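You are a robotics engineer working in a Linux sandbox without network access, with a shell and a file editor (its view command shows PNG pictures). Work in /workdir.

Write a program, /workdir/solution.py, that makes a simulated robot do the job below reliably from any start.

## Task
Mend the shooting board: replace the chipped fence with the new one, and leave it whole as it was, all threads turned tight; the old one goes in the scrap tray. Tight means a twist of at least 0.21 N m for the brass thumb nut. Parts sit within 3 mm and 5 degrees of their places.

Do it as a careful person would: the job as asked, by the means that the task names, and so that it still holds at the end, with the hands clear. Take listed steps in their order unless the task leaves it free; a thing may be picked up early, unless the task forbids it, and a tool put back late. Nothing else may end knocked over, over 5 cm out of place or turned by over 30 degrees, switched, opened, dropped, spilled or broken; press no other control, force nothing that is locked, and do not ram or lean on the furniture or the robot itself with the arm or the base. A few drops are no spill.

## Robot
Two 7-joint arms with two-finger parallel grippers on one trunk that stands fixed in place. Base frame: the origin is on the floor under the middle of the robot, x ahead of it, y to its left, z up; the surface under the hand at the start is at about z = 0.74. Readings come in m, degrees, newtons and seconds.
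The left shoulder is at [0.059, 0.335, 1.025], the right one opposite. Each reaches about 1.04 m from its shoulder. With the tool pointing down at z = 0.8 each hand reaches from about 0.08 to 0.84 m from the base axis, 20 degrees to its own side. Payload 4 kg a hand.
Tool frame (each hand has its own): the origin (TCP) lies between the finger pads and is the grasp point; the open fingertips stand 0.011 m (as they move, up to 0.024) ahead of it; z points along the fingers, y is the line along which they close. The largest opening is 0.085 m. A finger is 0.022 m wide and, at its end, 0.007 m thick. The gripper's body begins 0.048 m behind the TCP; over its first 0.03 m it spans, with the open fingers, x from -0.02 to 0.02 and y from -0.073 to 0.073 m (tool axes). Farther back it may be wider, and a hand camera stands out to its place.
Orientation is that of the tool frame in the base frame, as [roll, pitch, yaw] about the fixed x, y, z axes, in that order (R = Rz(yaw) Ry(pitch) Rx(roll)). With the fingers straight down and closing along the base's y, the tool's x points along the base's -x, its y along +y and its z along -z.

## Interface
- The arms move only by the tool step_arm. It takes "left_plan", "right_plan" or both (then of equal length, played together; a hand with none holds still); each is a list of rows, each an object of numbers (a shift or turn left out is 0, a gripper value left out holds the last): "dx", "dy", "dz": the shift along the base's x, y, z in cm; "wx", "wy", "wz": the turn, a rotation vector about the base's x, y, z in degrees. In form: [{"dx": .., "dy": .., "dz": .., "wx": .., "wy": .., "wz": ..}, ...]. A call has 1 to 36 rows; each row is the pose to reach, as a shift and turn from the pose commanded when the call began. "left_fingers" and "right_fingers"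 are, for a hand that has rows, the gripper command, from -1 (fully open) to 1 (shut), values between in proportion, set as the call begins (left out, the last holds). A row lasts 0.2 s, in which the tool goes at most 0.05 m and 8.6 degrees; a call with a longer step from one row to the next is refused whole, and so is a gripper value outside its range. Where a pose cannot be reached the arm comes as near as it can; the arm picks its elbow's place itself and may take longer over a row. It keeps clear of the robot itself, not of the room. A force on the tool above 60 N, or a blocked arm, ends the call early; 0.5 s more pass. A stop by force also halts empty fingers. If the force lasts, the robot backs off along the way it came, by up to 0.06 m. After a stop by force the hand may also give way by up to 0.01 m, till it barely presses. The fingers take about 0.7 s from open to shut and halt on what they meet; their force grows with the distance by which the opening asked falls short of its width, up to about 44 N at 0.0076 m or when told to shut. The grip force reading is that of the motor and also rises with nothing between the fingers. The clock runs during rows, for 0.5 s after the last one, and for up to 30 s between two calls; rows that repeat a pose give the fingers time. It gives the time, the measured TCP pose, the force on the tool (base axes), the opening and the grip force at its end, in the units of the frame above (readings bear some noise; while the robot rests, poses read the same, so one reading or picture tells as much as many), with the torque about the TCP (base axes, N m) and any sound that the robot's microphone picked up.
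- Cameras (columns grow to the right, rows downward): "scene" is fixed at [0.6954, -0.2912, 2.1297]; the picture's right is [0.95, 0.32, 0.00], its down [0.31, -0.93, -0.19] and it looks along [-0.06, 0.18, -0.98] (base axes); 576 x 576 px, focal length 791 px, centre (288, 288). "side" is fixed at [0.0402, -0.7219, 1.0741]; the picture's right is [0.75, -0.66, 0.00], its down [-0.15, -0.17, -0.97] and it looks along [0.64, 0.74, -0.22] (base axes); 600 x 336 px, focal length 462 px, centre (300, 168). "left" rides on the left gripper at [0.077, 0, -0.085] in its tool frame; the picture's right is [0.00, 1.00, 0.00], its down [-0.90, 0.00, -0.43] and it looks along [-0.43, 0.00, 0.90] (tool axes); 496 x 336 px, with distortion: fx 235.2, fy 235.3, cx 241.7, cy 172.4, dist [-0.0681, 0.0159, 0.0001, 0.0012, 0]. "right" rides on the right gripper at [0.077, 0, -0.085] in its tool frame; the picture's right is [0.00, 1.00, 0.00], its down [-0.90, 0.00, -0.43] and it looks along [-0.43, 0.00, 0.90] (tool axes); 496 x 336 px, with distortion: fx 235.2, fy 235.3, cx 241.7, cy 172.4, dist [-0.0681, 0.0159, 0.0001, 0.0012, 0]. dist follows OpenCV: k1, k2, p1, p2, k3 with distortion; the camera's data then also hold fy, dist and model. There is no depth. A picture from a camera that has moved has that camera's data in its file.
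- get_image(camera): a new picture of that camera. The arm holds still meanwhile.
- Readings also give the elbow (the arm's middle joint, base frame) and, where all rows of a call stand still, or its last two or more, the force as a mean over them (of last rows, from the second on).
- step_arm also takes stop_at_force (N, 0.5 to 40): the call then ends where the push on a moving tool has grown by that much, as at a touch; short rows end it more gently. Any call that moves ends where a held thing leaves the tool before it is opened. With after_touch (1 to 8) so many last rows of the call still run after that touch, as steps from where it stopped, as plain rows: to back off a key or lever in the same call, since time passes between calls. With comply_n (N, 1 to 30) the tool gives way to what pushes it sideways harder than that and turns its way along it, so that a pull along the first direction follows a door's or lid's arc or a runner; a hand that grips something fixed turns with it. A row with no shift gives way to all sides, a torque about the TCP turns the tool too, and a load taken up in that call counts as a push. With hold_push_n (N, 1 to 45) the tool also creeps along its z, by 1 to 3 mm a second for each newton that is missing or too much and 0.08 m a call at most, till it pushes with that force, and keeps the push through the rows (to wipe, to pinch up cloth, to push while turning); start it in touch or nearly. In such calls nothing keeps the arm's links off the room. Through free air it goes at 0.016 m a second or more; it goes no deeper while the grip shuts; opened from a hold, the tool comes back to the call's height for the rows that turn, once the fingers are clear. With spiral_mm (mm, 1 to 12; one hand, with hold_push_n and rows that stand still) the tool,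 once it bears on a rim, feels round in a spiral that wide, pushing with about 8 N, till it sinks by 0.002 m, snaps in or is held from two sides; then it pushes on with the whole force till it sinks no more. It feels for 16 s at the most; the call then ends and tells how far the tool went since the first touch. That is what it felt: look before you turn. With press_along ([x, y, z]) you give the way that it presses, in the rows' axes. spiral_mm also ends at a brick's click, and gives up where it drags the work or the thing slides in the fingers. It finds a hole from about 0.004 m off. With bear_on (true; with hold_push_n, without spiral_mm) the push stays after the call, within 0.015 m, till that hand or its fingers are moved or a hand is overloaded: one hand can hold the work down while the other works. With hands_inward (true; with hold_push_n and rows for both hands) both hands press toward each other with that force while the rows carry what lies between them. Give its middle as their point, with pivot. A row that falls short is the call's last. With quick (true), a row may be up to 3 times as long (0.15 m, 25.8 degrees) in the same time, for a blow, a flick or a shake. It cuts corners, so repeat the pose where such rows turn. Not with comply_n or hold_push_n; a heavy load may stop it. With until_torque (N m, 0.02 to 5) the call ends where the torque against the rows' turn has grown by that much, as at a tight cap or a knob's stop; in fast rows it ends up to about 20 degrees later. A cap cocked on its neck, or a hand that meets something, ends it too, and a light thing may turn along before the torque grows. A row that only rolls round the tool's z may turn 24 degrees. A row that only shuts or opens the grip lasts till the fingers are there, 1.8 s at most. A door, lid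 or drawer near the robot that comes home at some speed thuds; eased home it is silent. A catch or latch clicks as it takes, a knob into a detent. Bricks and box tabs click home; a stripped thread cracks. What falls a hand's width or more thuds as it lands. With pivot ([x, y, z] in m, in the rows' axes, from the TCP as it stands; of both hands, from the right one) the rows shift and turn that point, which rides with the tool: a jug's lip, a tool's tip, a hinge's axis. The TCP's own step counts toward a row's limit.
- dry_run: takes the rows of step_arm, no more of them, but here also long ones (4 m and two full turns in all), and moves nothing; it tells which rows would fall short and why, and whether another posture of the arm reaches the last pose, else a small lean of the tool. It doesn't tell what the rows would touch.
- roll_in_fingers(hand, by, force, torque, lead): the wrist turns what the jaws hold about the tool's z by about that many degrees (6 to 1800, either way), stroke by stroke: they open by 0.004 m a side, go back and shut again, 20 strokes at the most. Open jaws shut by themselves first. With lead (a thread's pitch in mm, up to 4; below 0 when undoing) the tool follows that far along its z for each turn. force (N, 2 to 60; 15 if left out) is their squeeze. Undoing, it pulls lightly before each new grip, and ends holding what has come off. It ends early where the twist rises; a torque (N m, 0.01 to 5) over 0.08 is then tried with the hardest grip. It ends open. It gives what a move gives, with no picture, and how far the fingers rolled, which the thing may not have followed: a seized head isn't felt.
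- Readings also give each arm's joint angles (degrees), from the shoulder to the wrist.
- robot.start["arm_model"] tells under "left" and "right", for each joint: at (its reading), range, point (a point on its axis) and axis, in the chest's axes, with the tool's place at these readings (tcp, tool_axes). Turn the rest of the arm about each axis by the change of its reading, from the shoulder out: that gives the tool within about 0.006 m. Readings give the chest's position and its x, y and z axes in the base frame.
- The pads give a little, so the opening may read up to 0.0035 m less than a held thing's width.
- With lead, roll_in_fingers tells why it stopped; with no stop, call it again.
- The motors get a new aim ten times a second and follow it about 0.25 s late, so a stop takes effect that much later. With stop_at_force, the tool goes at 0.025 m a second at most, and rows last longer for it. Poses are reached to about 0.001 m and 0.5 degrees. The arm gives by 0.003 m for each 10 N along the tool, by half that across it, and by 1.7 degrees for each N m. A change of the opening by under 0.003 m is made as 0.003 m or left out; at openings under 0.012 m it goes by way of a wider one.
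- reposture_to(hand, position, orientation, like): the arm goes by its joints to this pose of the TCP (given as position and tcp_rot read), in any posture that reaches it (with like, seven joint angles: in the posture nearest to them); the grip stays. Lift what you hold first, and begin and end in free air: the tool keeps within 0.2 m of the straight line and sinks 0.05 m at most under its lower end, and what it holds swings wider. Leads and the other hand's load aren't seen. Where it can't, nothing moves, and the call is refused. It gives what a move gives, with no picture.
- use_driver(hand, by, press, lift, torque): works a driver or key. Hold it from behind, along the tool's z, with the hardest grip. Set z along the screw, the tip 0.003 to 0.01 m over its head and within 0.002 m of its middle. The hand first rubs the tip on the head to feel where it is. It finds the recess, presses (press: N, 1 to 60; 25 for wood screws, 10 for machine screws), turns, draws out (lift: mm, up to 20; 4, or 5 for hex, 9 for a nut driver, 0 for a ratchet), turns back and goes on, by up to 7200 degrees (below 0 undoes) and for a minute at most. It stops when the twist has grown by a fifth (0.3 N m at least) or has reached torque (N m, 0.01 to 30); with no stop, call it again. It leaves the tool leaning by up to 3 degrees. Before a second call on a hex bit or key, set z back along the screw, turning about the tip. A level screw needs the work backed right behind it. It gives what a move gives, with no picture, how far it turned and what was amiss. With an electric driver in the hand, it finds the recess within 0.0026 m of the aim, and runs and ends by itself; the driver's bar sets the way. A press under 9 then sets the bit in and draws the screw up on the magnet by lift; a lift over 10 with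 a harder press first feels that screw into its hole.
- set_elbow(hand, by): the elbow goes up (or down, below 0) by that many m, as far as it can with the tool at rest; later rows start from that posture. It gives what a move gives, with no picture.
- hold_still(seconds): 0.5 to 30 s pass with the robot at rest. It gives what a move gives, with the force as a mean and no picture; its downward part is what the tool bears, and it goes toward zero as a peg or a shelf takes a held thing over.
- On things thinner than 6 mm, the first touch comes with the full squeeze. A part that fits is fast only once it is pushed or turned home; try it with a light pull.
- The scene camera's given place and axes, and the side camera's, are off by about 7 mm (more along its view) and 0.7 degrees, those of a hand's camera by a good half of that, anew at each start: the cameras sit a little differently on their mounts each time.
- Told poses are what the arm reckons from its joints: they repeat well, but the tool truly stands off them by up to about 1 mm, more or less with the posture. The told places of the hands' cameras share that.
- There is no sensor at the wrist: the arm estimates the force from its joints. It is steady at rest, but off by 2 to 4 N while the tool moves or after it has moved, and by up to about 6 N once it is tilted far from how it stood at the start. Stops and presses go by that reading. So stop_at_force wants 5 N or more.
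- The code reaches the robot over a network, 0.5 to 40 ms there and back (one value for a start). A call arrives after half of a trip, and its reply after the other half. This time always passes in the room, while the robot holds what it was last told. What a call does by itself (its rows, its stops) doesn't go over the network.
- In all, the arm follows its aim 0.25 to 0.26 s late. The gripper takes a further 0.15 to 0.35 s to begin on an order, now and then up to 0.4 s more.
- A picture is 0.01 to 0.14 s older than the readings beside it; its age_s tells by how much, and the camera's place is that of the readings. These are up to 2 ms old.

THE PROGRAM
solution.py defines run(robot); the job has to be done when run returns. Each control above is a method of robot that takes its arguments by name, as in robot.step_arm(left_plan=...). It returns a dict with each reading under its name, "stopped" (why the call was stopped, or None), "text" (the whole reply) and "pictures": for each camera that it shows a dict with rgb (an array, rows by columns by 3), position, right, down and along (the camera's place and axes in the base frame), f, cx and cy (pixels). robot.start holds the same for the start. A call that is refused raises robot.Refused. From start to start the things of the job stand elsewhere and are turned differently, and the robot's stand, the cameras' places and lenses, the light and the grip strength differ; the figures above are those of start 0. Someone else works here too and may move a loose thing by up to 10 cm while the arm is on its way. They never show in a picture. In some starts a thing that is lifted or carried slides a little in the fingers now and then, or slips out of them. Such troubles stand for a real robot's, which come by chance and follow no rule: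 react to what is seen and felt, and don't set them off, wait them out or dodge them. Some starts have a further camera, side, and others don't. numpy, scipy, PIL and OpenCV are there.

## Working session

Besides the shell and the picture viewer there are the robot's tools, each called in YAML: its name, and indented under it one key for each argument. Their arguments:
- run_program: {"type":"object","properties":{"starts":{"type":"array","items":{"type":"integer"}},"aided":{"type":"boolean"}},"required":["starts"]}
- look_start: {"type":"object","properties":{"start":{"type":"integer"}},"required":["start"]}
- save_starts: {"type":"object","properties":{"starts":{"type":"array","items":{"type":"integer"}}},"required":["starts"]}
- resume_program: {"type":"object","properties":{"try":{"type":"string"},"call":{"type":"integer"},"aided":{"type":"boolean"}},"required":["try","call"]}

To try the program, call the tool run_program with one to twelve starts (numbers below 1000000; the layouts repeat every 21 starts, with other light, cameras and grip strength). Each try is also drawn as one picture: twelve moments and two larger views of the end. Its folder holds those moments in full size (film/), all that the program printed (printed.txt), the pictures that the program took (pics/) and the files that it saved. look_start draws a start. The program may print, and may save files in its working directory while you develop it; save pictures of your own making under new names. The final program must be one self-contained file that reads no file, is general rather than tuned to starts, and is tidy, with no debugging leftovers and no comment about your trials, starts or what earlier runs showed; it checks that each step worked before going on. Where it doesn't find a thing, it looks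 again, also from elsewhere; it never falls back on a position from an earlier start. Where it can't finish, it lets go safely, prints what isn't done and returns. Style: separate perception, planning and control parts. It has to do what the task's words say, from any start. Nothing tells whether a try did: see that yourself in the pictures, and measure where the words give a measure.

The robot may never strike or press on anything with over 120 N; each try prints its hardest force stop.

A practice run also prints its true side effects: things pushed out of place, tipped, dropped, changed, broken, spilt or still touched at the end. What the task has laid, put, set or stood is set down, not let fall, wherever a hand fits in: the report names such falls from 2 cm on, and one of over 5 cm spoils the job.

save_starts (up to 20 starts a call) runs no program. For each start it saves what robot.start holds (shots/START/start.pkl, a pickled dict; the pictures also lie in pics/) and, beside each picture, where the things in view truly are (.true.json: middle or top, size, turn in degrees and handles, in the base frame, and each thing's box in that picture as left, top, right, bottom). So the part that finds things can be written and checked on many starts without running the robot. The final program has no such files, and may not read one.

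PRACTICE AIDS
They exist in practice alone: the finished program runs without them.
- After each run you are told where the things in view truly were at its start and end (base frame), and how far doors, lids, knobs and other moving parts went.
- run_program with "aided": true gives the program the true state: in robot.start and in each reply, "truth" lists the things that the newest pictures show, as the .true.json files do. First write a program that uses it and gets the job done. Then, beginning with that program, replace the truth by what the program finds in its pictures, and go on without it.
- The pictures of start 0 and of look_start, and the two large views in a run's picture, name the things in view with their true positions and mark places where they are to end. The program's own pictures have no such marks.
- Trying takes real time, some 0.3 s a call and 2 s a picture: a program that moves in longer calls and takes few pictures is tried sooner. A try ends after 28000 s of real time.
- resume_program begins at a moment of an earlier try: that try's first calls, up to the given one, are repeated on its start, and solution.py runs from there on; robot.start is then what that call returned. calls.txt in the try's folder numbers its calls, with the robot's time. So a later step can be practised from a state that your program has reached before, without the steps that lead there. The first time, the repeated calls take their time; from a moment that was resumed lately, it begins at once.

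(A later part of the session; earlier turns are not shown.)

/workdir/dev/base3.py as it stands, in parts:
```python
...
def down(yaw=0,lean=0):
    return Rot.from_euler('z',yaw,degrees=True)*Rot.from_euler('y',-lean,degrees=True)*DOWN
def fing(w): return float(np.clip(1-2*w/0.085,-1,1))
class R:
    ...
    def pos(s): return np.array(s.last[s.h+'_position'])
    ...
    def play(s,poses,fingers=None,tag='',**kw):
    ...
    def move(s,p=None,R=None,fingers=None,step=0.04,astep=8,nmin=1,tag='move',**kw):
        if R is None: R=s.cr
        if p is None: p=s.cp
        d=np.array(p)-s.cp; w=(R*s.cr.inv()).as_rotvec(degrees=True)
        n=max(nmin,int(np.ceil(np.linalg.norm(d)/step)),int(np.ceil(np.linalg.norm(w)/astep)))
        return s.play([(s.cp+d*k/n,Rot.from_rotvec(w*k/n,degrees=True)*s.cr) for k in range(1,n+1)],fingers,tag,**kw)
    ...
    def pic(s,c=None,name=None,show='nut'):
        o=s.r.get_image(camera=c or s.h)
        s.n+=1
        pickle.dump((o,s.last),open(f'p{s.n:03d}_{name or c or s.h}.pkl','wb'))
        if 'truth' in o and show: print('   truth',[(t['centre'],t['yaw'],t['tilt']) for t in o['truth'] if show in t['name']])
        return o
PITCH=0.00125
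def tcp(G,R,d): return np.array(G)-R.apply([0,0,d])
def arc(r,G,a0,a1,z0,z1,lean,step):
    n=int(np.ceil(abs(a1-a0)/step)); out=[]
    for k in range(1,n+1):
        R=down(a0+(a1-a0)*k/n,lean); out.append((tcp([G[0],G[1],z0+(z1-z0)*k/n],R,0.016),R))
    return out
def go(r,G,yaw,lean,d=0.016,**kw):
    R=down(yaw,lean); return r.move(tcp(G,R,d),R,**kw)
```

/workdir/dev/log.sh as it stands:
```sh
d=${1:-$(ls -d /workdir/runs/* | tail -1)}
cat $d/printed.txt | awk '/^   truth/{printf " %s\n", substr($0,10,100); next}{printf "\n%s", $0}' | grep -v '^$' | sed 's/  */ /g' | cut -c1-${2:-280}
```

resume_program:
  try: "runs/007_start3"
  call: 250
  aided: true

```text
start 3: the program ran to its end; ended at 521 s after 110 calls; force stops 0; side effects: none; picture: runs/008_start3/film.png
truly, at the start (base frame, m): new fence middle [0.747, -0.285, 0.752], turned -112.0 degrees; clamping bar middle [0.72, -0.085, 0.803], turned -90.0 degrees; brass thumb nut middle [0.67, -0.085, 0.818], turned -90.0 degrees; brass thumb nut middle [0.77, -0.085, 0.818], turned -90.0 degrees; chipped fence middle [0.72, -0.085, 0.784], turned -90.0 degrees; scrap tray top [0.695, 0.247, 0.746], turned -90.0 degrees; shooting board middle [0.69, -0.015, 0.781], turned -90.0 degrees; scrap tray middle [0.695, 0.247, 0.756], turned -90.0 degrees
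truly, at the end (base frame, m): new fence middle [0.723, -0.07, 0.784], turned -91.0 degrees; clamping bar middle [0.719, -0.112, 0.779], turned 82.0 degrees; brass thumb nut middle [0.662, -0.158, 0.78], turned -30.0 degrees; brass thumb nut middle [0.5, -0.049, 0.748], turned 96.0 degrees; chipped fence middle [0.47, 0.06, 0.752], turned -90.0 degrees; scrap tray top [0.695, 0.247, 0.746], turned -90.0 degrees; shooting board middle [0.694, 0.001, 0.781], turned -91.0 degrees; shooting board leaflet middle [0.971, 0.07, 0.873], turned -89.0 degrees; scrap tray middle [0.695, 0.247, 0.756], turned -90.0 degrees
0.662, -0.158, 0.78], -30.0, 0), ([0.5, -0.049, 0.748], 96.0, 0)]
back   t496.7 p [0.6697, -0.087, 0.8443] e [ 0.1  0.2 -0.1] [ 0.3 -0.1  0.1] F [-1.5, 1.3, 0.9] T [-0.18, -0.32, -0.26] o 0.0403 0.0 q [ -3  68 -63  56  52  75  35]  
grip   t498.0 p [0.6697, -0.0871, 0.8443] e [ 0.1  0.1 -0.1] [ 0.3 -0.1 -0. ] F [-1.5, 1.4, 1.2] T [-0.17, -0.22, -0.3] o 0.0 23.3 q [ -3  68 -63  56  52  75  35]  
turn   t501.5 p [0.6685, -0.083, 0.8432] e [0.2 0.6 0.2] [ 0.2 -0.2 -0.3] F [0.8, 1.1, -0.1] T [-0.23, 0.15, 0.09] o 0.0 24.1 q [ 12  60 -35  56  39  71 -84]  
   truth [([0.662, -0.158, 0.78], -30.0, 0), ([0.5, -0.049, 0.748], 96.0, 0)]
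open   t502.9 p [0.6684, -0.0826, 0.8428] e [ 0.1  1.  -0.2] [ 0.2 -0.2 -0.2] F [-1.7, 0.5, -0.4] T [-0.1, -0.29, 0.05] o 0.0399 0.1 q [ 12  60 -35  56  39  71 -84]  
   truth [([0.662, -0.158, 0.78], -30.0, 0), ([0.5, -0.049, 0.748], 96.0, 0)]
back   t505.6 p [0.6694, -0.0873, 0.8438] e [-0.2 -0.1 -0.2] [ 0.1 -0.2  0.1] F [0.1, 1.5, 0.1] T [-0.1, -0.1, -0.1] o 0.0399 0.0 q [ -3  70 -68  56  57  77  33]  
grip   t506.9 p [0.6693, -0.0873, 0.8436] e [-0.3 -0.1 -0.4] [ 0.1 -0.2  0.1] F [0.0, 1.3, 0.2] T [-0.06, -0.12, -0.11] o 0.0 26.8 q [ -3  70 -68  56  57  77  33]  
turn   t510.4 p [0.6688, -0.0833, 0.8416] e [ 0.5  0.3 -1. ] [ 0.3  0.  -0.1] F [-1.2, 1.0, -0.5] T [0.06, -0.13, -0.05] o 0.0 26.9 q [ 10  62 -42  56  45  74 -87]  
   truth [([0.662, -0.158, 0.78], -30.0, 0), ([0.5, -0.049, 0.748], 96.0, 0)]
open   t511.8 p [0.6687, -0.0829, 0.8426] e [0.4 0.7 0. ] [-0.1 -0.3 -0.1] F [0.3, 0.4, -0.2] T [-0.08, 0.1, 0.02] o 0.0399 0.1 q [ 10  61 -41  56  46  74 -87]  
   truth [([0.662, -0.158, 0.78], -30.0, 0), ([0.5, -0.049, 0.748], 96.0, 0)]
back   t514.5 p [0.6694, -0.0867, 0.8432] e [-0.2  0.5 -0.4] [0.2 0.1 0.1] F [0.1, 1.1, -0.6] T [-0.08, 0.22, -0.06] o 0.0399 0.0 q [ -3  70 -68  56  56  78  34]  
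grip   t515.8 p [0.6695, -0.0869, 0.8431] e [-0.1  0.3 -0.5] [0.2 0.2 0. ] F [0.0, 0.6, -1.1] T [-0.03, 0.23, -0.04] o 0.0 26.7 q [ -3  70 -68  56  56  78  34]  
turn   t519.3 p [0.6686, -0.0832, 0.8424] e [0.3 0.4 0.2] [ 0.1 -0.2  0.2] F [-0.6, 1.1, -0.3] T [-0.04, -0.06, -0.06] o 0.0 27.2 q [  9  62 -43  56  47  74 -87]  
   truth [([0.662, -0.158, 0.78], -30.0, 0), ([0.5, -0.049, 0.748], 96.0, 0)]
lift   t520.7 p [0.6685, -0.0834, 0.8523] e [0.2 0.2 0.1] [ 0.2 -0.2  0.2] F [0.6, 0.4, -1.4] T [-0.12, 0.28, 0.0] o 0.0 26.7 q [ 10  61 -43  55  46  75 -87]  
   truth [([0.662, -0.158, 0.78], -30.0, 0), ([0.5, -0.049, 0.748], 96.0, 0)]
```

```bash
cd /workdir; bash dev/log.sh "" 330 | grep -v "^back\|^move.*[0-9]\] $" | sed 's/stopped in row . (right hand): the force on the tool changed/STOP/; s/ q \[[^]]*\]//; s/, (\[0.5, -0.049, 0.748\], 96.0, 0)//'; ls $(ls -d runs/* | tail -1)/pics/*.png | xargs -n1 basename | tr '\n' ' '
```

```text
elbow t410.9 p [0.7429, -0.2832, 0.8761] e [0. 0. 0.] [0. 0. 0.] F [0.3, 1.4, -0.9] T [-0.12, 0.21, -0.02] o 0.0601 0.1 
move t411.9 p [0.7453, -0.2841, 0.8153] e [ 0.4 0.1 -0.5] [-0.1 0. 0.2] F [0.6, 1.5, 0.5] T [-0.32, 0.26, 0.01] o 0.0601 0.1 [([0.747, -0.285, 0.752], -112.0, 0)]
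move t413.9 p [0.7447, -0.2855, 0.7713] e [-0.2 -1.3 0.5] [ 0.1 -0. 0. ] F [-0.4, 0.3, 0.6] T [-0.07, -0.01, -0.01] o 0.0601 0.1 [([0.747, -0.285, 0.752], -112.0, 0)]
grip t415.6 p [0.7451, -0.2853, 0.7715] e [ 0.2 -1.1 0.7] [ 0.1 -0. 0.1] F [-1.6, 1.5, 1.1] T [-0.21, -0.22, 0.04] o 0.038 32.4 [([0.747, -0.286, 0.752], -112.0, 0)]
move t416.7 p [0.745, -0.2857, 0.8653] e [ 0.1 -1.5 -0.5] [0. 0.1 0. ] F [0.5, 1.0, -1.5] T [0.0, 0.04, 0.05] o 0.038 32.3 [([0.747, -0.286, 0.846], -112.0, 0)]
move t418.5 p [0.7176, -0.086, 0.8661] e [-0.2 -1. 0.3] [-0. 0.1 0. ] F [0.2, 0.0, -2.0] T [-0.21, -0.03, 0.12] o 0.038 32.2 [([0.72, -0.086, 0.847], -90.0, 0)]
offset 0.003 0 0
ins t420.7 p [0.7217, -0.0857, 0.8532] e [ 0.9 -0.7 22.4] [ 0.1 0.1 -0.1] F [-1.5, 0.8, 0.2] T [-0.07, -0.1, -0.03] o 0.038 33.1 STOP [([0.724, -0.085, 0.834], -90.0, 0)]
offset 0.002 0 0
ins t423.6 p [0.7193, -0.0853, 0.8528] e [-0.5 -0.3 22. ] [ 0. 0.1 -0.1] F [-1.1, 1.6, 0.4] T [-0.25, -0.08, -0.09] o 0.038 32.4 STOP [([0.721, -0.085, 0.834], -90.0, 0)]
offset 0 0.002 0
ins t426.7 p [0.7178, -0.0826, 0.8531] e [ 0. 0.4 22.3] [ 0.1 0.1 -0.1] F [-0.1, 1.8, 0.1] T [-0.35, 0.01, 0.0] o 0.038 32.3 STOP [([0.72, -0.082, 0.834], -90.0, 0)]
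offset 0.0012 0 0
ins t430.5 p [0.7185, -0.0853, 0.8366] e [-0.5 -0.3 5.8] [-0.3 -0.2 -0. ] F [0.2, 1.1, -1.5] T [-0.15, 0.0, -0.08] o 0.038 32.2 STOP [([0.721, -0.085, 0.817], -90.0, 0)]
offset 0 0.0012 0
ins t434.6 p [0.7177, -0.0842, 0.853] e [-0.1 -0.4 22.2] [ 0. -0.2 0.4] F [-0.5, 0.6, 1.3] T [-0.16, -0.19, -0.03] o 0.038 32.1 STOP [([0.72, -0.084, 0.834], -90.0, 0)]
offset 0 0 1.5
ins t438.4 p [0.7183, -0.0852, 0.8528] e [ 0.5 -0.1 22. ] [ 0.1 -0.4 -0.1] F [-0.6, 1.2, 1.4] T [-0.17, 0.04, 0.07] o 0.038 31.9 STOP [([0.721, -0.085, 0.834], -89.0, 0)]
offset 0 0 0
ins t442.0 p [0.7179, -0.0851, 0.8363] e [ 0.1 -0.1 5.5] [0.1 0.9 0. ] F [-0.9, 0.5, 5.1] T [-0.09, 0.29, 0.09] o 0.038 32.1 [([0.72, -0.084, 0.817], -90.0, 1)]
ins t445.8 p [0.7184, -0.0851, 0.8329] e [ 0.6 -0.1 37.1] [ 0.1 0.5 -0.1] F [1.1, 0.3, 0.1] T [-0.23, 0.36, 0.0] o 0.038 32.2 stopped in row 10 (right hand): the force on the tool change [([0.72, -0.084, 0.814], -90.0, 4)]
open t446.9 p [0.7171, -0.0846, 0.8332] e [-1.3 0.5 0.3] [0. 0. 0.] F [-0.2, 1.7, 0.9] T [-0.29, 0.11, 0.03] o 0.0601 0.1 [([0.72, -0.084, 0.814], -90.0, 4)]
move t447.8 p [0.7166, -0.0851, 0.8754] e [-1.2 -0.1 -0.4] [-0.2 0. -0. ] F [-0.6, 1.2, -0.4] T [-0.21, 0.04, -0.2] o 0.0604 0.1 [([0.72, -0.084, 0.814], -90.0, 4)]
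grip t453.9 p [0.4771, -0.2199, 0.7681] e [-0.7 0.1 -0.2] [-0.2 0. -0. ] F [-1.1, -0.2, 1.1] T [0.03, -0.17, -0.1] o 0.0261 32.9 [([0.48, -0.219, 0.747], -90.0, 0)]
move t457.8 p [0.7154, -0.0814, 0.8601] e [-2.4 3.6 -0.7] [-0.4 0.2 0.3] F [-0.4, 2.6, -1.5] T [-0.19, -0.08, -0.25] o 0.0264 32.7 [([0.718, -0.081, 0.839], -89.0, 1)]
ins t459.5 p [0.7169, -0.0844, 0.8501] e [-0.9 0.6 34.3] [ 0. -0.1 0. ] F [-0.7, 1.0, 1.3] T [-0.17, 0.0, 0.09] o 0.0261 32.9 STOP [([0.719, -0.084, 0.829], -89.0, 0)]
open t460.7 p [0.7169, -0.0844, 0.85] e [ 0. 0. -0.1] [-0. 0. 0.] F [-0.6, 1.2, 0.7] T [-0.18, -0.02, 0.07] o 0.0449 0.0 [([0.719, -0.112, 0.779], 82.0, 180)]
move t461.6 p [0.7179, -0.0852, 0.876] e [ 0.1 -0.2 0.2] [-0.1 0. -0. ] F [0.0, 0.3, 0.1] T [0.07, -0.09, 0.01] o 0.0449 0.2 [([0.719, -0.112, 0.779], 82.0, 180)]
grip t467.9 p [0.4978, -0.13, 0.7684] e [0. 0. 0.6] [-0.1 0.1 -0. ] F [-0.7, 0.1, 0.1] T [-0.09, 0.06, 0.07] o 0.029 32.6 [([0.5, -0.13, 0.749], 13.0, 1)]
move t471.4 p [0.6683, -0.0854, 0.8603] e [ 0.5 -0.4 -0.5] [0. 0.1 0. ] F [-0.3, 1.5, -1.4] T [-0.31, 0.09, -0.1] o 0.029 33.0 [([0.67, -0.085, 0.841], 13.0, 1)]
offset 0.003 0
ins t474.1 p [0.6711, -0.0849, 0.8458] e [ 0.3 0.1 10. ] [0.2 0. 0.1] F [-0.1, 0.5, 1.0] T [0.02, 0.14, -0.03] o 0.029 32.9 STOP [([0.674, -0.085, 0.826], 13.0, 1)]
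offset 0.002 0
ins t477.4 p [0.6698, -0.085, 0.8457] e [0. 0. 9.9] [-0.2 0.4 0.1] F [-1.3, 0.4, 0.9] T [-0.1, -0.18, -0.01] o 0.029 32.9 STOP [([0.672, -0.085, 0.826], 13.0, 1)]
offset 0 0.002
ins t480.8 p [0.6681, -0.083, 0.8449] e [0.3 0. 9.1] [0.1 0. 0.1] F [-0.6, 1.2, 1.0] T [-0.23, -0.03, 0.04] o 0.029 32.4 STOP [([0.67, -0.083, 0.825], 13.0, 1)]
offset 0.0012 0
ins t484.4 p [0.6679, -0.0854, 0.8455] e [-1.1 -0.4 9.7] [-0.1 -0.3 -0.3] F [-1.2, 0.9, 0.4] T [-0.17, -0.14, -0.07] o 0.029 32.7 STOP [([0.67, -0.085, 0.826], 13.0, 1)]
offset 0 0.0012
ins t488.1 p [0.6685, -0.0834, 0.8453] e [0.7 0.4 9.5] [0.3 0. 0.2] F [0.4, 1.9, 1.2] T [-0.01, 0.14, -0.01] o 0.029 33.1 STOP [([0.671, -0.083, 0.825], 13.0, 1)]
offset 0 0
ins t491.4 p [0.6675, -0.0857, 0.8454] e [-0.3 -0.7 9.6] [-0.4 0.1 -0.3] F [-0.9, 0.8, 1.0] T [-0.16, -0.07, 0.03] o 0.029 32.7 STOP [([0.67, -0.085, 0.826], 13.0, 0)]
turn t492.9 p [0.6687, -0.082, 0.8462] e [0.4 1.6 1.8] [ 0.1 -0.5 0.3] F [0.5, 1.1, 4.2] T [0.14, -0.05, -0.04] o 0.029 32.5 [([0.671, -0.083, 0.826], -27.0, 1)]
open t494.5 p [0.6686, -0.082, 0.8461] e [0.3 1.6 1.7] [ 0.1 -0.5 0.2] F [0.5, 0.3, 1.1] T [-0.01, 0.06, 0.0] o 0.0403 0.0 [([0.662, -0.158, 0.78], -30.0, 0)]
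grip t498.0 p [0.6697, -0.0871, 0.8443] e [ 0.1 0.1 -0.1] [ 0.3 -0.1 -0. ] F [-1.5, 1.4, 1.2] T [-0.17, -0.22, -0.3] o 0.0 23.3 
turn t501.5 p [0.6685, -0.083, 0.8432] e [0.2 0.6 0.2] [ 0.2 -0.2 -0.3] F [0.8, 1.1, -0.1] T [-0.23, 0.15, 0.09] o 0.0 24.1 [([0.662, -0.158, 0.78], -30.0, 0)]
open t502.9 p [0.6684, -0.0826, 0.8428] e [ 0.1 1. -0.2] [ 0.2 -0.2 -0.2] F [-1.7, 0.5, -0.4] T [-0.1, -0.29, 0.05] o 0.0399 0.1 [([0.662, -0.158, 0.78], -30.0, 0)]
grip t506.9 p [0.6693, -0.0873, 0.8436] e [-0.3 -0.1 -0.4] [ 0.1 -0.2 0.1] F [0.0, 1.3, 0.2] T [-0.06, -0.12, -0.11] o 0.0 26.8 
turn t510.4 p [0.6688, -0.0833, 0.8416] e [ 0.5 0.3 -1. ] [ 0.3 0. -0.1] F [-1.2, 1.0, -0.5] T [0.06, -0.13, -0.05] o 0.0 26.9 [([0.662, -0.158, 0.78], -30.0, 0)]
open t511.8 p [0.6687, -0.0829, 0.8426] e [0.4 0.7 0. ] [-0.1 -0.3 -0.1] F [0.3, 0.4, -0.2] T [-0.08, 0.1, 0.02] o 0.0399 0.1 [([0.662, -0.158, 0.78], -30.0, 0)]
grip t515.8 p [0.6695, -0.0869, 0.8431] e [-0.1 0.3 -0.5] [0.2 0.2 0. ] F [0.0, 0.6, -1.1] T [-0.03, 0.23, -0.04] o 0.0 26.7 
turn t519.3 p [0.6686, -0.0832, 0.8424] e [0.3 0.4 0.2] [ 0.1 -0.2 0.2] F [-0.6, 1.1, -0.3] T [-0.04, -0.06, -0.06] o 0.0 27.2 [([0.662, -0.158, 0.78], -30.0, 0)]
lift t520.7 p [0.6685, -0.0834, 0.8523] e [0.2 0.2 0.1] [ 0.2 -0.2 0.2] F [0.6, 0.4, -1.4] T [-0.12, 0.28, 0.0] o 0.0 26.7 [([0.662, -0.158, 0.78], -30.0, 0)]
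291_side.png 294_right.png 296_right.png 298_right.png 300_right.png 302_right.png 306_right.png 310_right.png 314_right.png 318_right.png 322_right.png 326_right.png 330_right.png 334_right.png 336_right.png 338_right.png 342_right.png 345_right.png 347_right.png 349_right.png 351_right.png 356_right.png 359_right.png 362_right.png 366_right.png 370_right.png 374_right.png 378_right.png 383_right.png 385_right.png 387_right.png 391_right.png 393_right.png 397_right.png 399_right.png 404_right.png 406_right.png 
```

```bash
cd /workdir/runs/008_start3/pics; python3 - <<'E'
import cv2,numpy as np
def crop(f,x0,y0,x1,y1,s):
    im=cv2.imread(f)[y0:y1,x0:x1]; im=cv2.resize(im,None,fx=s,fy=s,interpolation=cv2.INTER_CUBIC); cv2.putText(im,f[-13:],(5,16),0,0.5,(0,255,0),1); return np.clip(im*1.5,0,255).astype(np.uint8)
A=[crop(f'{i}_right.png',190,20,310,336,3) for i in (302,318,330,334,338)]
B=[crop('../../007_start3/pics/283_right.png',220,220,280,310,10),crop('../../007_start3/pics/283_right.png',220,80,280,170,10),crop('../../007_start3/pics/242_right.png',220,246,280,336,10)]
cv2.imwrite('/workdir/out/a.png',np.vstack([np.hstack(A),np.hstack(B)]))
E
```

```text
(no output)
```

View /workdir/out/a.png

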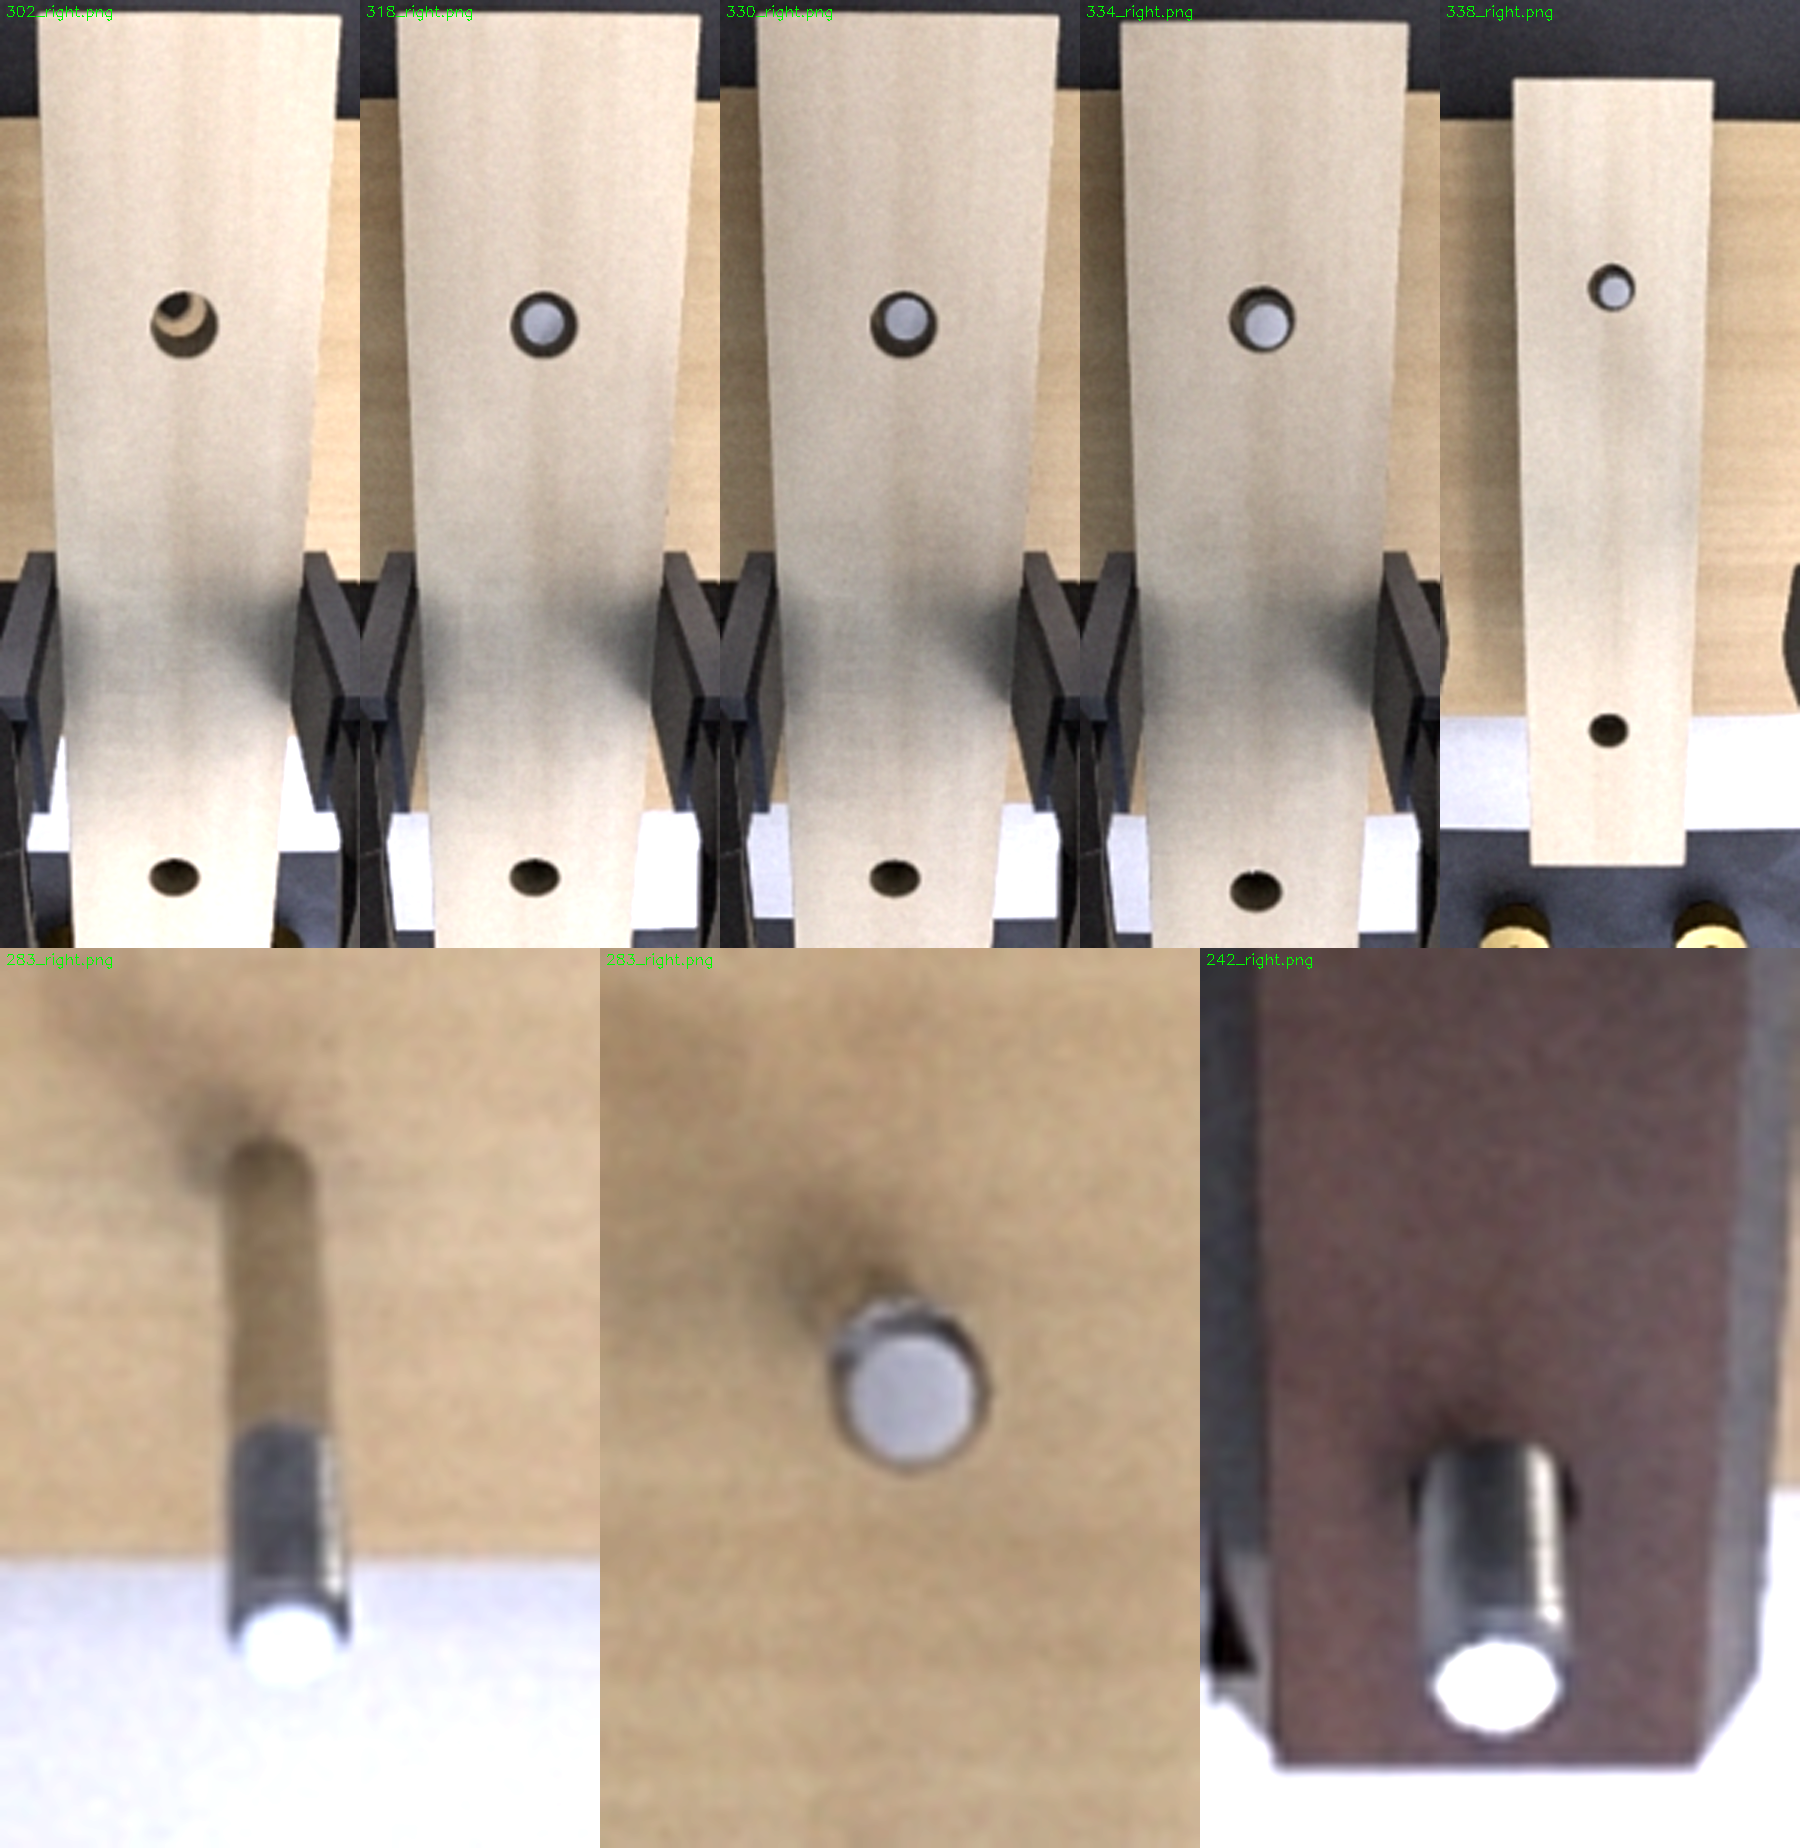

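```bash
cd /workdir; sed -n 251,266p runs/008_start3/calls.txt | tr '\n' ';'; cat >> dev/base3.py <<'E'
def dither(r,dz,rad=0.0009,yaw=0.5,n=24,tag='dith',**kw):
    p0=r.cp.copy(); R0=r.cr; P=[]
    for k in range(1,n+1):
        a=rad*min(1,k/(n*0.6)); ph=k*2*np.pi/6.5
        P.append((p0+[a*np.cos(ph),a*np.sin(ph),dz*min(1,k/3)],Rot.from_euler('z',yaw*min(1,k/(n*0.6))*np.sin(k*2*np.pi/10),degrees=True)*R0))
    P.append((p0+[0,0,dz],R0)); P.append(P[-1])
    return r.play(P,tag=tag,**kw)
def play_test(r,amp):
    p=r.cp.copy()
    for d in ([1,0],[-1,0],[0,1],[0,-1]):
        r.move(p+[d[0]*amp,d[1]*amp,0],nmin=4,tag='play')
    r.move(p,nmin=3)
E
cat dev/base3.py > solution.py; cat >> solution.py <<'E'
def run(robot):
    x,y=0.72,-0.085
    r=R(robot)
    r.cp=tcp([x,y,0.85],down(-180,-8),0.016); r.cr=down(-180,-8)
    go(r,[x,y,0.835],-180,-8)
    go(r,[x,y,0.8285],-180,-8,step=0.002,tag='tip'); dither(r,0)
    go(r,[x,y,0.824],-180,-8,step=0.002); r.pic(show='new')
    play_test(r,0.002)
    for dx,dy,a in [(0.001,0,0),(0,0.001,0),(0,0,0.8),(-0.0007,0.0007,-0.4)]:
        print('offset',dx,dy,a)
        go(r,[x+dx,y+dy,0.824],-180+a,-8,step=0.003)
        go(r,[x+dx,y+dy,0.8185],-180+a,-8,step=0.002,tag='step')
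        dither(r,0)
        go(r,[x+dx,y+dy,0.808],-180+a,-8,step=0.003,stop_at_force=6,tag='ins'); r.pic(show='new')
        r.move(r.cp*[1,1,0]+[0,0,0.84],step=0.003)
    go(r,[x,y,0.8185],-180,-8,step=0.002,tag='step'); dither(r,0)
    go(r,[x,y,0.808],-180,-8,step=0.003,stop_at_force=6,tag='ins'); r.pic(show='new')
    play_test(r,0.0015)
    go(r,[x,y,0.78],-180,-8,step=0.004,stop_at_force=8,tag='ins'); r.pic(show='new')
    r.move(fingers=fing(0.06),tag='open'); r.pic(show='new')
    go(r,[x,y,0.86],-180,-8); r.pic(show='new')
    go(r,[0.48,-0.22,0.86],-180,-8)
    go(r,[0.48,-0.22,0.7525],-180,-8,step=0.02)
    r.move(fingers=1,nmin=1,tag='grip'); r.pic(show='bar')
    go(r,[0.48,-0.22,0.845],-180,-8)
    go(r,[x,y,0.845],-180,-8); r.pic(show='bar')
    go(r,[x,y,0.8325],-180,-8,step=0.003,tag='tip'); dither(r,0)
    go(r,[x,y,0.8155],-180,-8,step=0.003,stop_at_force=6,tag='step'); dither(r,0)
    go(r,[x,y,0.80],-180,-8,step=0.004,stop_at_force=8,tag='ins'); r.pic(show='bar')
    r.move(fingers=fing(0.045),tag='open'); r.pic(show='bar')
    go(r,[x,y,0.86],-180,-8); r.pic(show='bar')
    go(r,[0.5,-0.13,0.86],-180,-8)
    go(r,[0.5,-0.13,0.752],-180,-8,step=0.02)
    r.move(fingers=1,nmin=1,tag='grip'); r.pic()
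    go(r,[0.5,-0.13,0.845],-180,-8)
    x-=0.05
    go(r,[x,y,0.845],-180,-8); r.pic()
    for dx,dy in [(0.002,0),(0,0.002),(0.0012,0),(0,0.0012),(0,0)]:
        print('offset',dx,dy)
        go(r,[x+dx,y+dy,0.839],-180,-8)
        go(r,[x+dx,y+dy,0.82],-180,-8,step=0.003,stop_at_force=8,tag='ins'); r.pic()
        if dx or dy: r.move(r.cp*[1,1,0]+[0,0,0.855],step=0.01)
    z=r.pos()[2]-0.016*np.cos(np.radians(8))-0.001
    G=[x,y]; az=-160; H=60; lean=-8
    r.play(arc(r,G,-180,az-H,z,z,lean,8),tag='turn'); r.pic()
    for i in range(3):
        r.move(fingers=fing(0.040),tag='open'); r.pic()
        r.play(arc(r,G,az-H,az+H,z,z,lean,22),tag='back',quick=True)
        r.move(fingers=1,nmin=1,tag='grip')
        z1=z-PITCH*2*H/360
        r.play(arc(r,G,az+H,az-H,z-0.001,z1-0.001,lean,8),tag='turn'); z=z1
        r.pic()
    r.move(r.cp+[0,0,0.01],step=0.003,stop_at_force=8,tag='lift'); r.pic()
E
```

```text
251 410.9 s set_elbow;252 411.9 s step_arm;253 411.9 s get_image;254 413.9 s step_arm;255 414.0 s get_image;256 415.6 s step_arm;257 415.6 s get_image;258 416.7 s step_arm;259 416.8 s get_image;260 418.5 s step_arm;261 418.5 s get_image;262 419.2 s step_arm;263 420.7 s step_arm;264 420.7 s get_image;265 421.5 s step_arm;266 422.2 s step_arm;
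```

resume_program:
  try: "runs/008_start3"
  call: 261
  aided: true

```text
start 3: the program ran to its end; ended at 576 s after 114 calls; force stops 0; side effects: shoot nut0 on the floor; picture: runs/009_start3/film.png
truly, at the start (base frame, m): new fence middle [0.747, -0.285, 0.752], turned -112.0 degrees; clamping bar middle [0.72, -0.085, 0.803], turned -90.0 degrees; brass thumb nut middle [0.67, -0.085, 0.818], turned -90.0 degrees; brass thumb nut middle [0.77, -0.085, 0.818], turned -90.0 degrees; chipped fence middle [0.72, -0.085, 0.784], turned -90.0 degrees; scrap tray top [0.695, 0.247, 0.746], turned -90.0 degrees; shooting board middle [0.69, -0.015, 0.781], turned -90.0 degrees; scrap tray middle [0.695, 0.247, 0.756], turned -90.0 degrees
truly, at the end (base frame, m): new fence middle [0.718, -0.085, 0.784], turned -91.0 degrees; clamping bar middle [0.717, -0.084, 0.803], turned -91.0 degrees; brass thumb nut middle [1.046, -0.708, 0.015], turned 8.0 degrees; brass thumb nut middle [0.5, -0.049, 0.748], turned 96.0 degrees; chipped fence middle [0.47, 0.06, 0.752], turned -90.0 degrees; scrap tray top [0.695, 0.247, 0.746], turned -90.0 degrees; shooting board middle [0.689, -0.014, 0.781], turned -91.0 degrees; shooting board leaflet middle [0.971, 0.07, 0.873], turned -89.0 degrees; scrap tray middle [0.695, 0.247, 0.756], turned -90.0 degrees
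0, 0)]
back   t552.0 p [0.6694, -0.0883, 0.8488] e [-0.2 -1.1 -0.5] [ 0.6 -0.1  0.4] F [-0.6, 0.2, 0.0] T [-0.02, -0.04, -0.05] o 0.0403 0.0 q [ -2  66 -61  56  49  74  37]  {'heard': 'thud'}
grip   t553.4 p [0.669, -0.0874, 0.8487] e [-0.6 -0.2 -0.6] [ 0.2 -0.4  0.3] F [0.5, 1.0, 0.4] T [-0.04, 0.19, -0.08] o 0.0 24.1 q [ -2  66 -60  57  49  74  36]  {'heard': 'thud, thud, thud'}
turn   t556.9 p [0.668, -0.0835, 0.8484] e [-0.3  0.1  0.5] [-0.2 -0.2  0. ] F [0.7, 0.9, -0.1] T [-0.21, 0.12, 0.21] o 0.0 23.8 q [ 14  58 -31  56  36  71 -83]  
   truth [([1.046, -0.708, 0.015], 8.0, 90), ([0.5, -0.049, 0.748], 96.0, 0)]
open   t558.2 p [0.6682, -0.0832, 0.8473] e [-0.1  0.4 -0.6] [-0.2 -0.2  0.1] F [0.3, 1.1, -0.1] T [-0.18, 0.04, 0.08] o 0.0399 0.2 q [ 14  58 -31  56  36  71 -83]  
   truth [([1.046, -0.708, 0.015], 8.0, 90), ([0.5, -0.049, 0.748], 96.0, 0)]
back   t560.9 p [0.6694, -0.0872, 0.8491] e [-0.2 -0.   0.2] [ 0.1 -0.1  0.6] F [-0.8, 0.1, -0.2] T [0.07, -0.06, -0.07] o 0.0399 0.1 q [ -2  67 -61  56  50  75  36]  
grip   t562.2 p [0.6693, -0.087, 0.8491] e [-0.3  0.2  0.2] [ 0.1 -0.1 -0. ] F [0.1, 0.2, 0.4] T [-0.03, 0.03, -0.1] o 0.0 26.4 q [ -2  67 -61  56  50  75  36]  
turn   t565.8 p [0.6676, -0.0832, 0.8467] e [-0.7  0.4 -0.8] [-0.1 -0.3  0. ] F [-0.1, 1.3, 0.3] T [-0.07, -0.01, 0.03] o 0.0 26.5 q [ 13  59 -33  56  38  71 -84]  
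   truth [([1.046, -0.708, 0.015], 8.0, 90), ([0.5, -0.049, 0.748], 96.0, 0)]
open   t567.1 p [0.6677, -0.0834, 0.8478] e [-0.6  0.2  0.3] [-0.1 -0.3  0. ] F [0.1, 1.7, -0.1] T [-0.12, 0.01, 0.07] o 0.0399 0.1 q [ 13  59 -33  56  38  71 -84]  
   truth [([1.046, -0.708, 0.015], 8.0, 90), ([0.5, -0.049, 0.748], 96.0, 0)]
back   t569.8 p [0.6694, -0.0873, 0.8479] e [-0.2 -0.1 -0.6] [ 0.4 -0.2  0.2] F [-0.3, 1.0, 0.6] T [0.07, 0.08, -0.1] o 0.0399 0.0 q [ -3  68 -65  56  53  76  35]  
grip   t571.1 p [0.6691, -0.0871, 0.8476] e [-0.5  0.1 -0.9] [ 0.4 -0.3  0.3] F [-0.3, 1.0, 0.3] T [0.03, 0.08, -0.09] o 0.0 26.7 q [ -3  68 -65  56  53  76  35]  
turn   t574.6 p [0.668, -0.0846, 0.8468] e [-0.3 -1.  -0.3] [-0.1 -0.2  0.1] F [0.4, 0.3, -0.4] T [0.02, -0.03, 0.07] o 0.0 26.7 q [ 11  60 -37  56  41  72 -85]  
   truth [([1.046, -0.708, 0.015], 8.0, 90), ([0.5, -0.049, 0.748], 96.0, 0)]
lift   t576.0 p [0.6683, -0.0837, 0.8572] e [ 0.  -0.1  0.1] [-0.1 -0.2  0.3] F [-0.1, 1.5, 0.2] T [-0.09, -0.04, -0.13] o 0.0 27.0 q [ 12  59 -37  55  41  74 -84]  
   truth [([1.046, -0.708, 0.015], 8.0, 90), ([0.5, -0.049, 0.748], 96.0, 0)]
```

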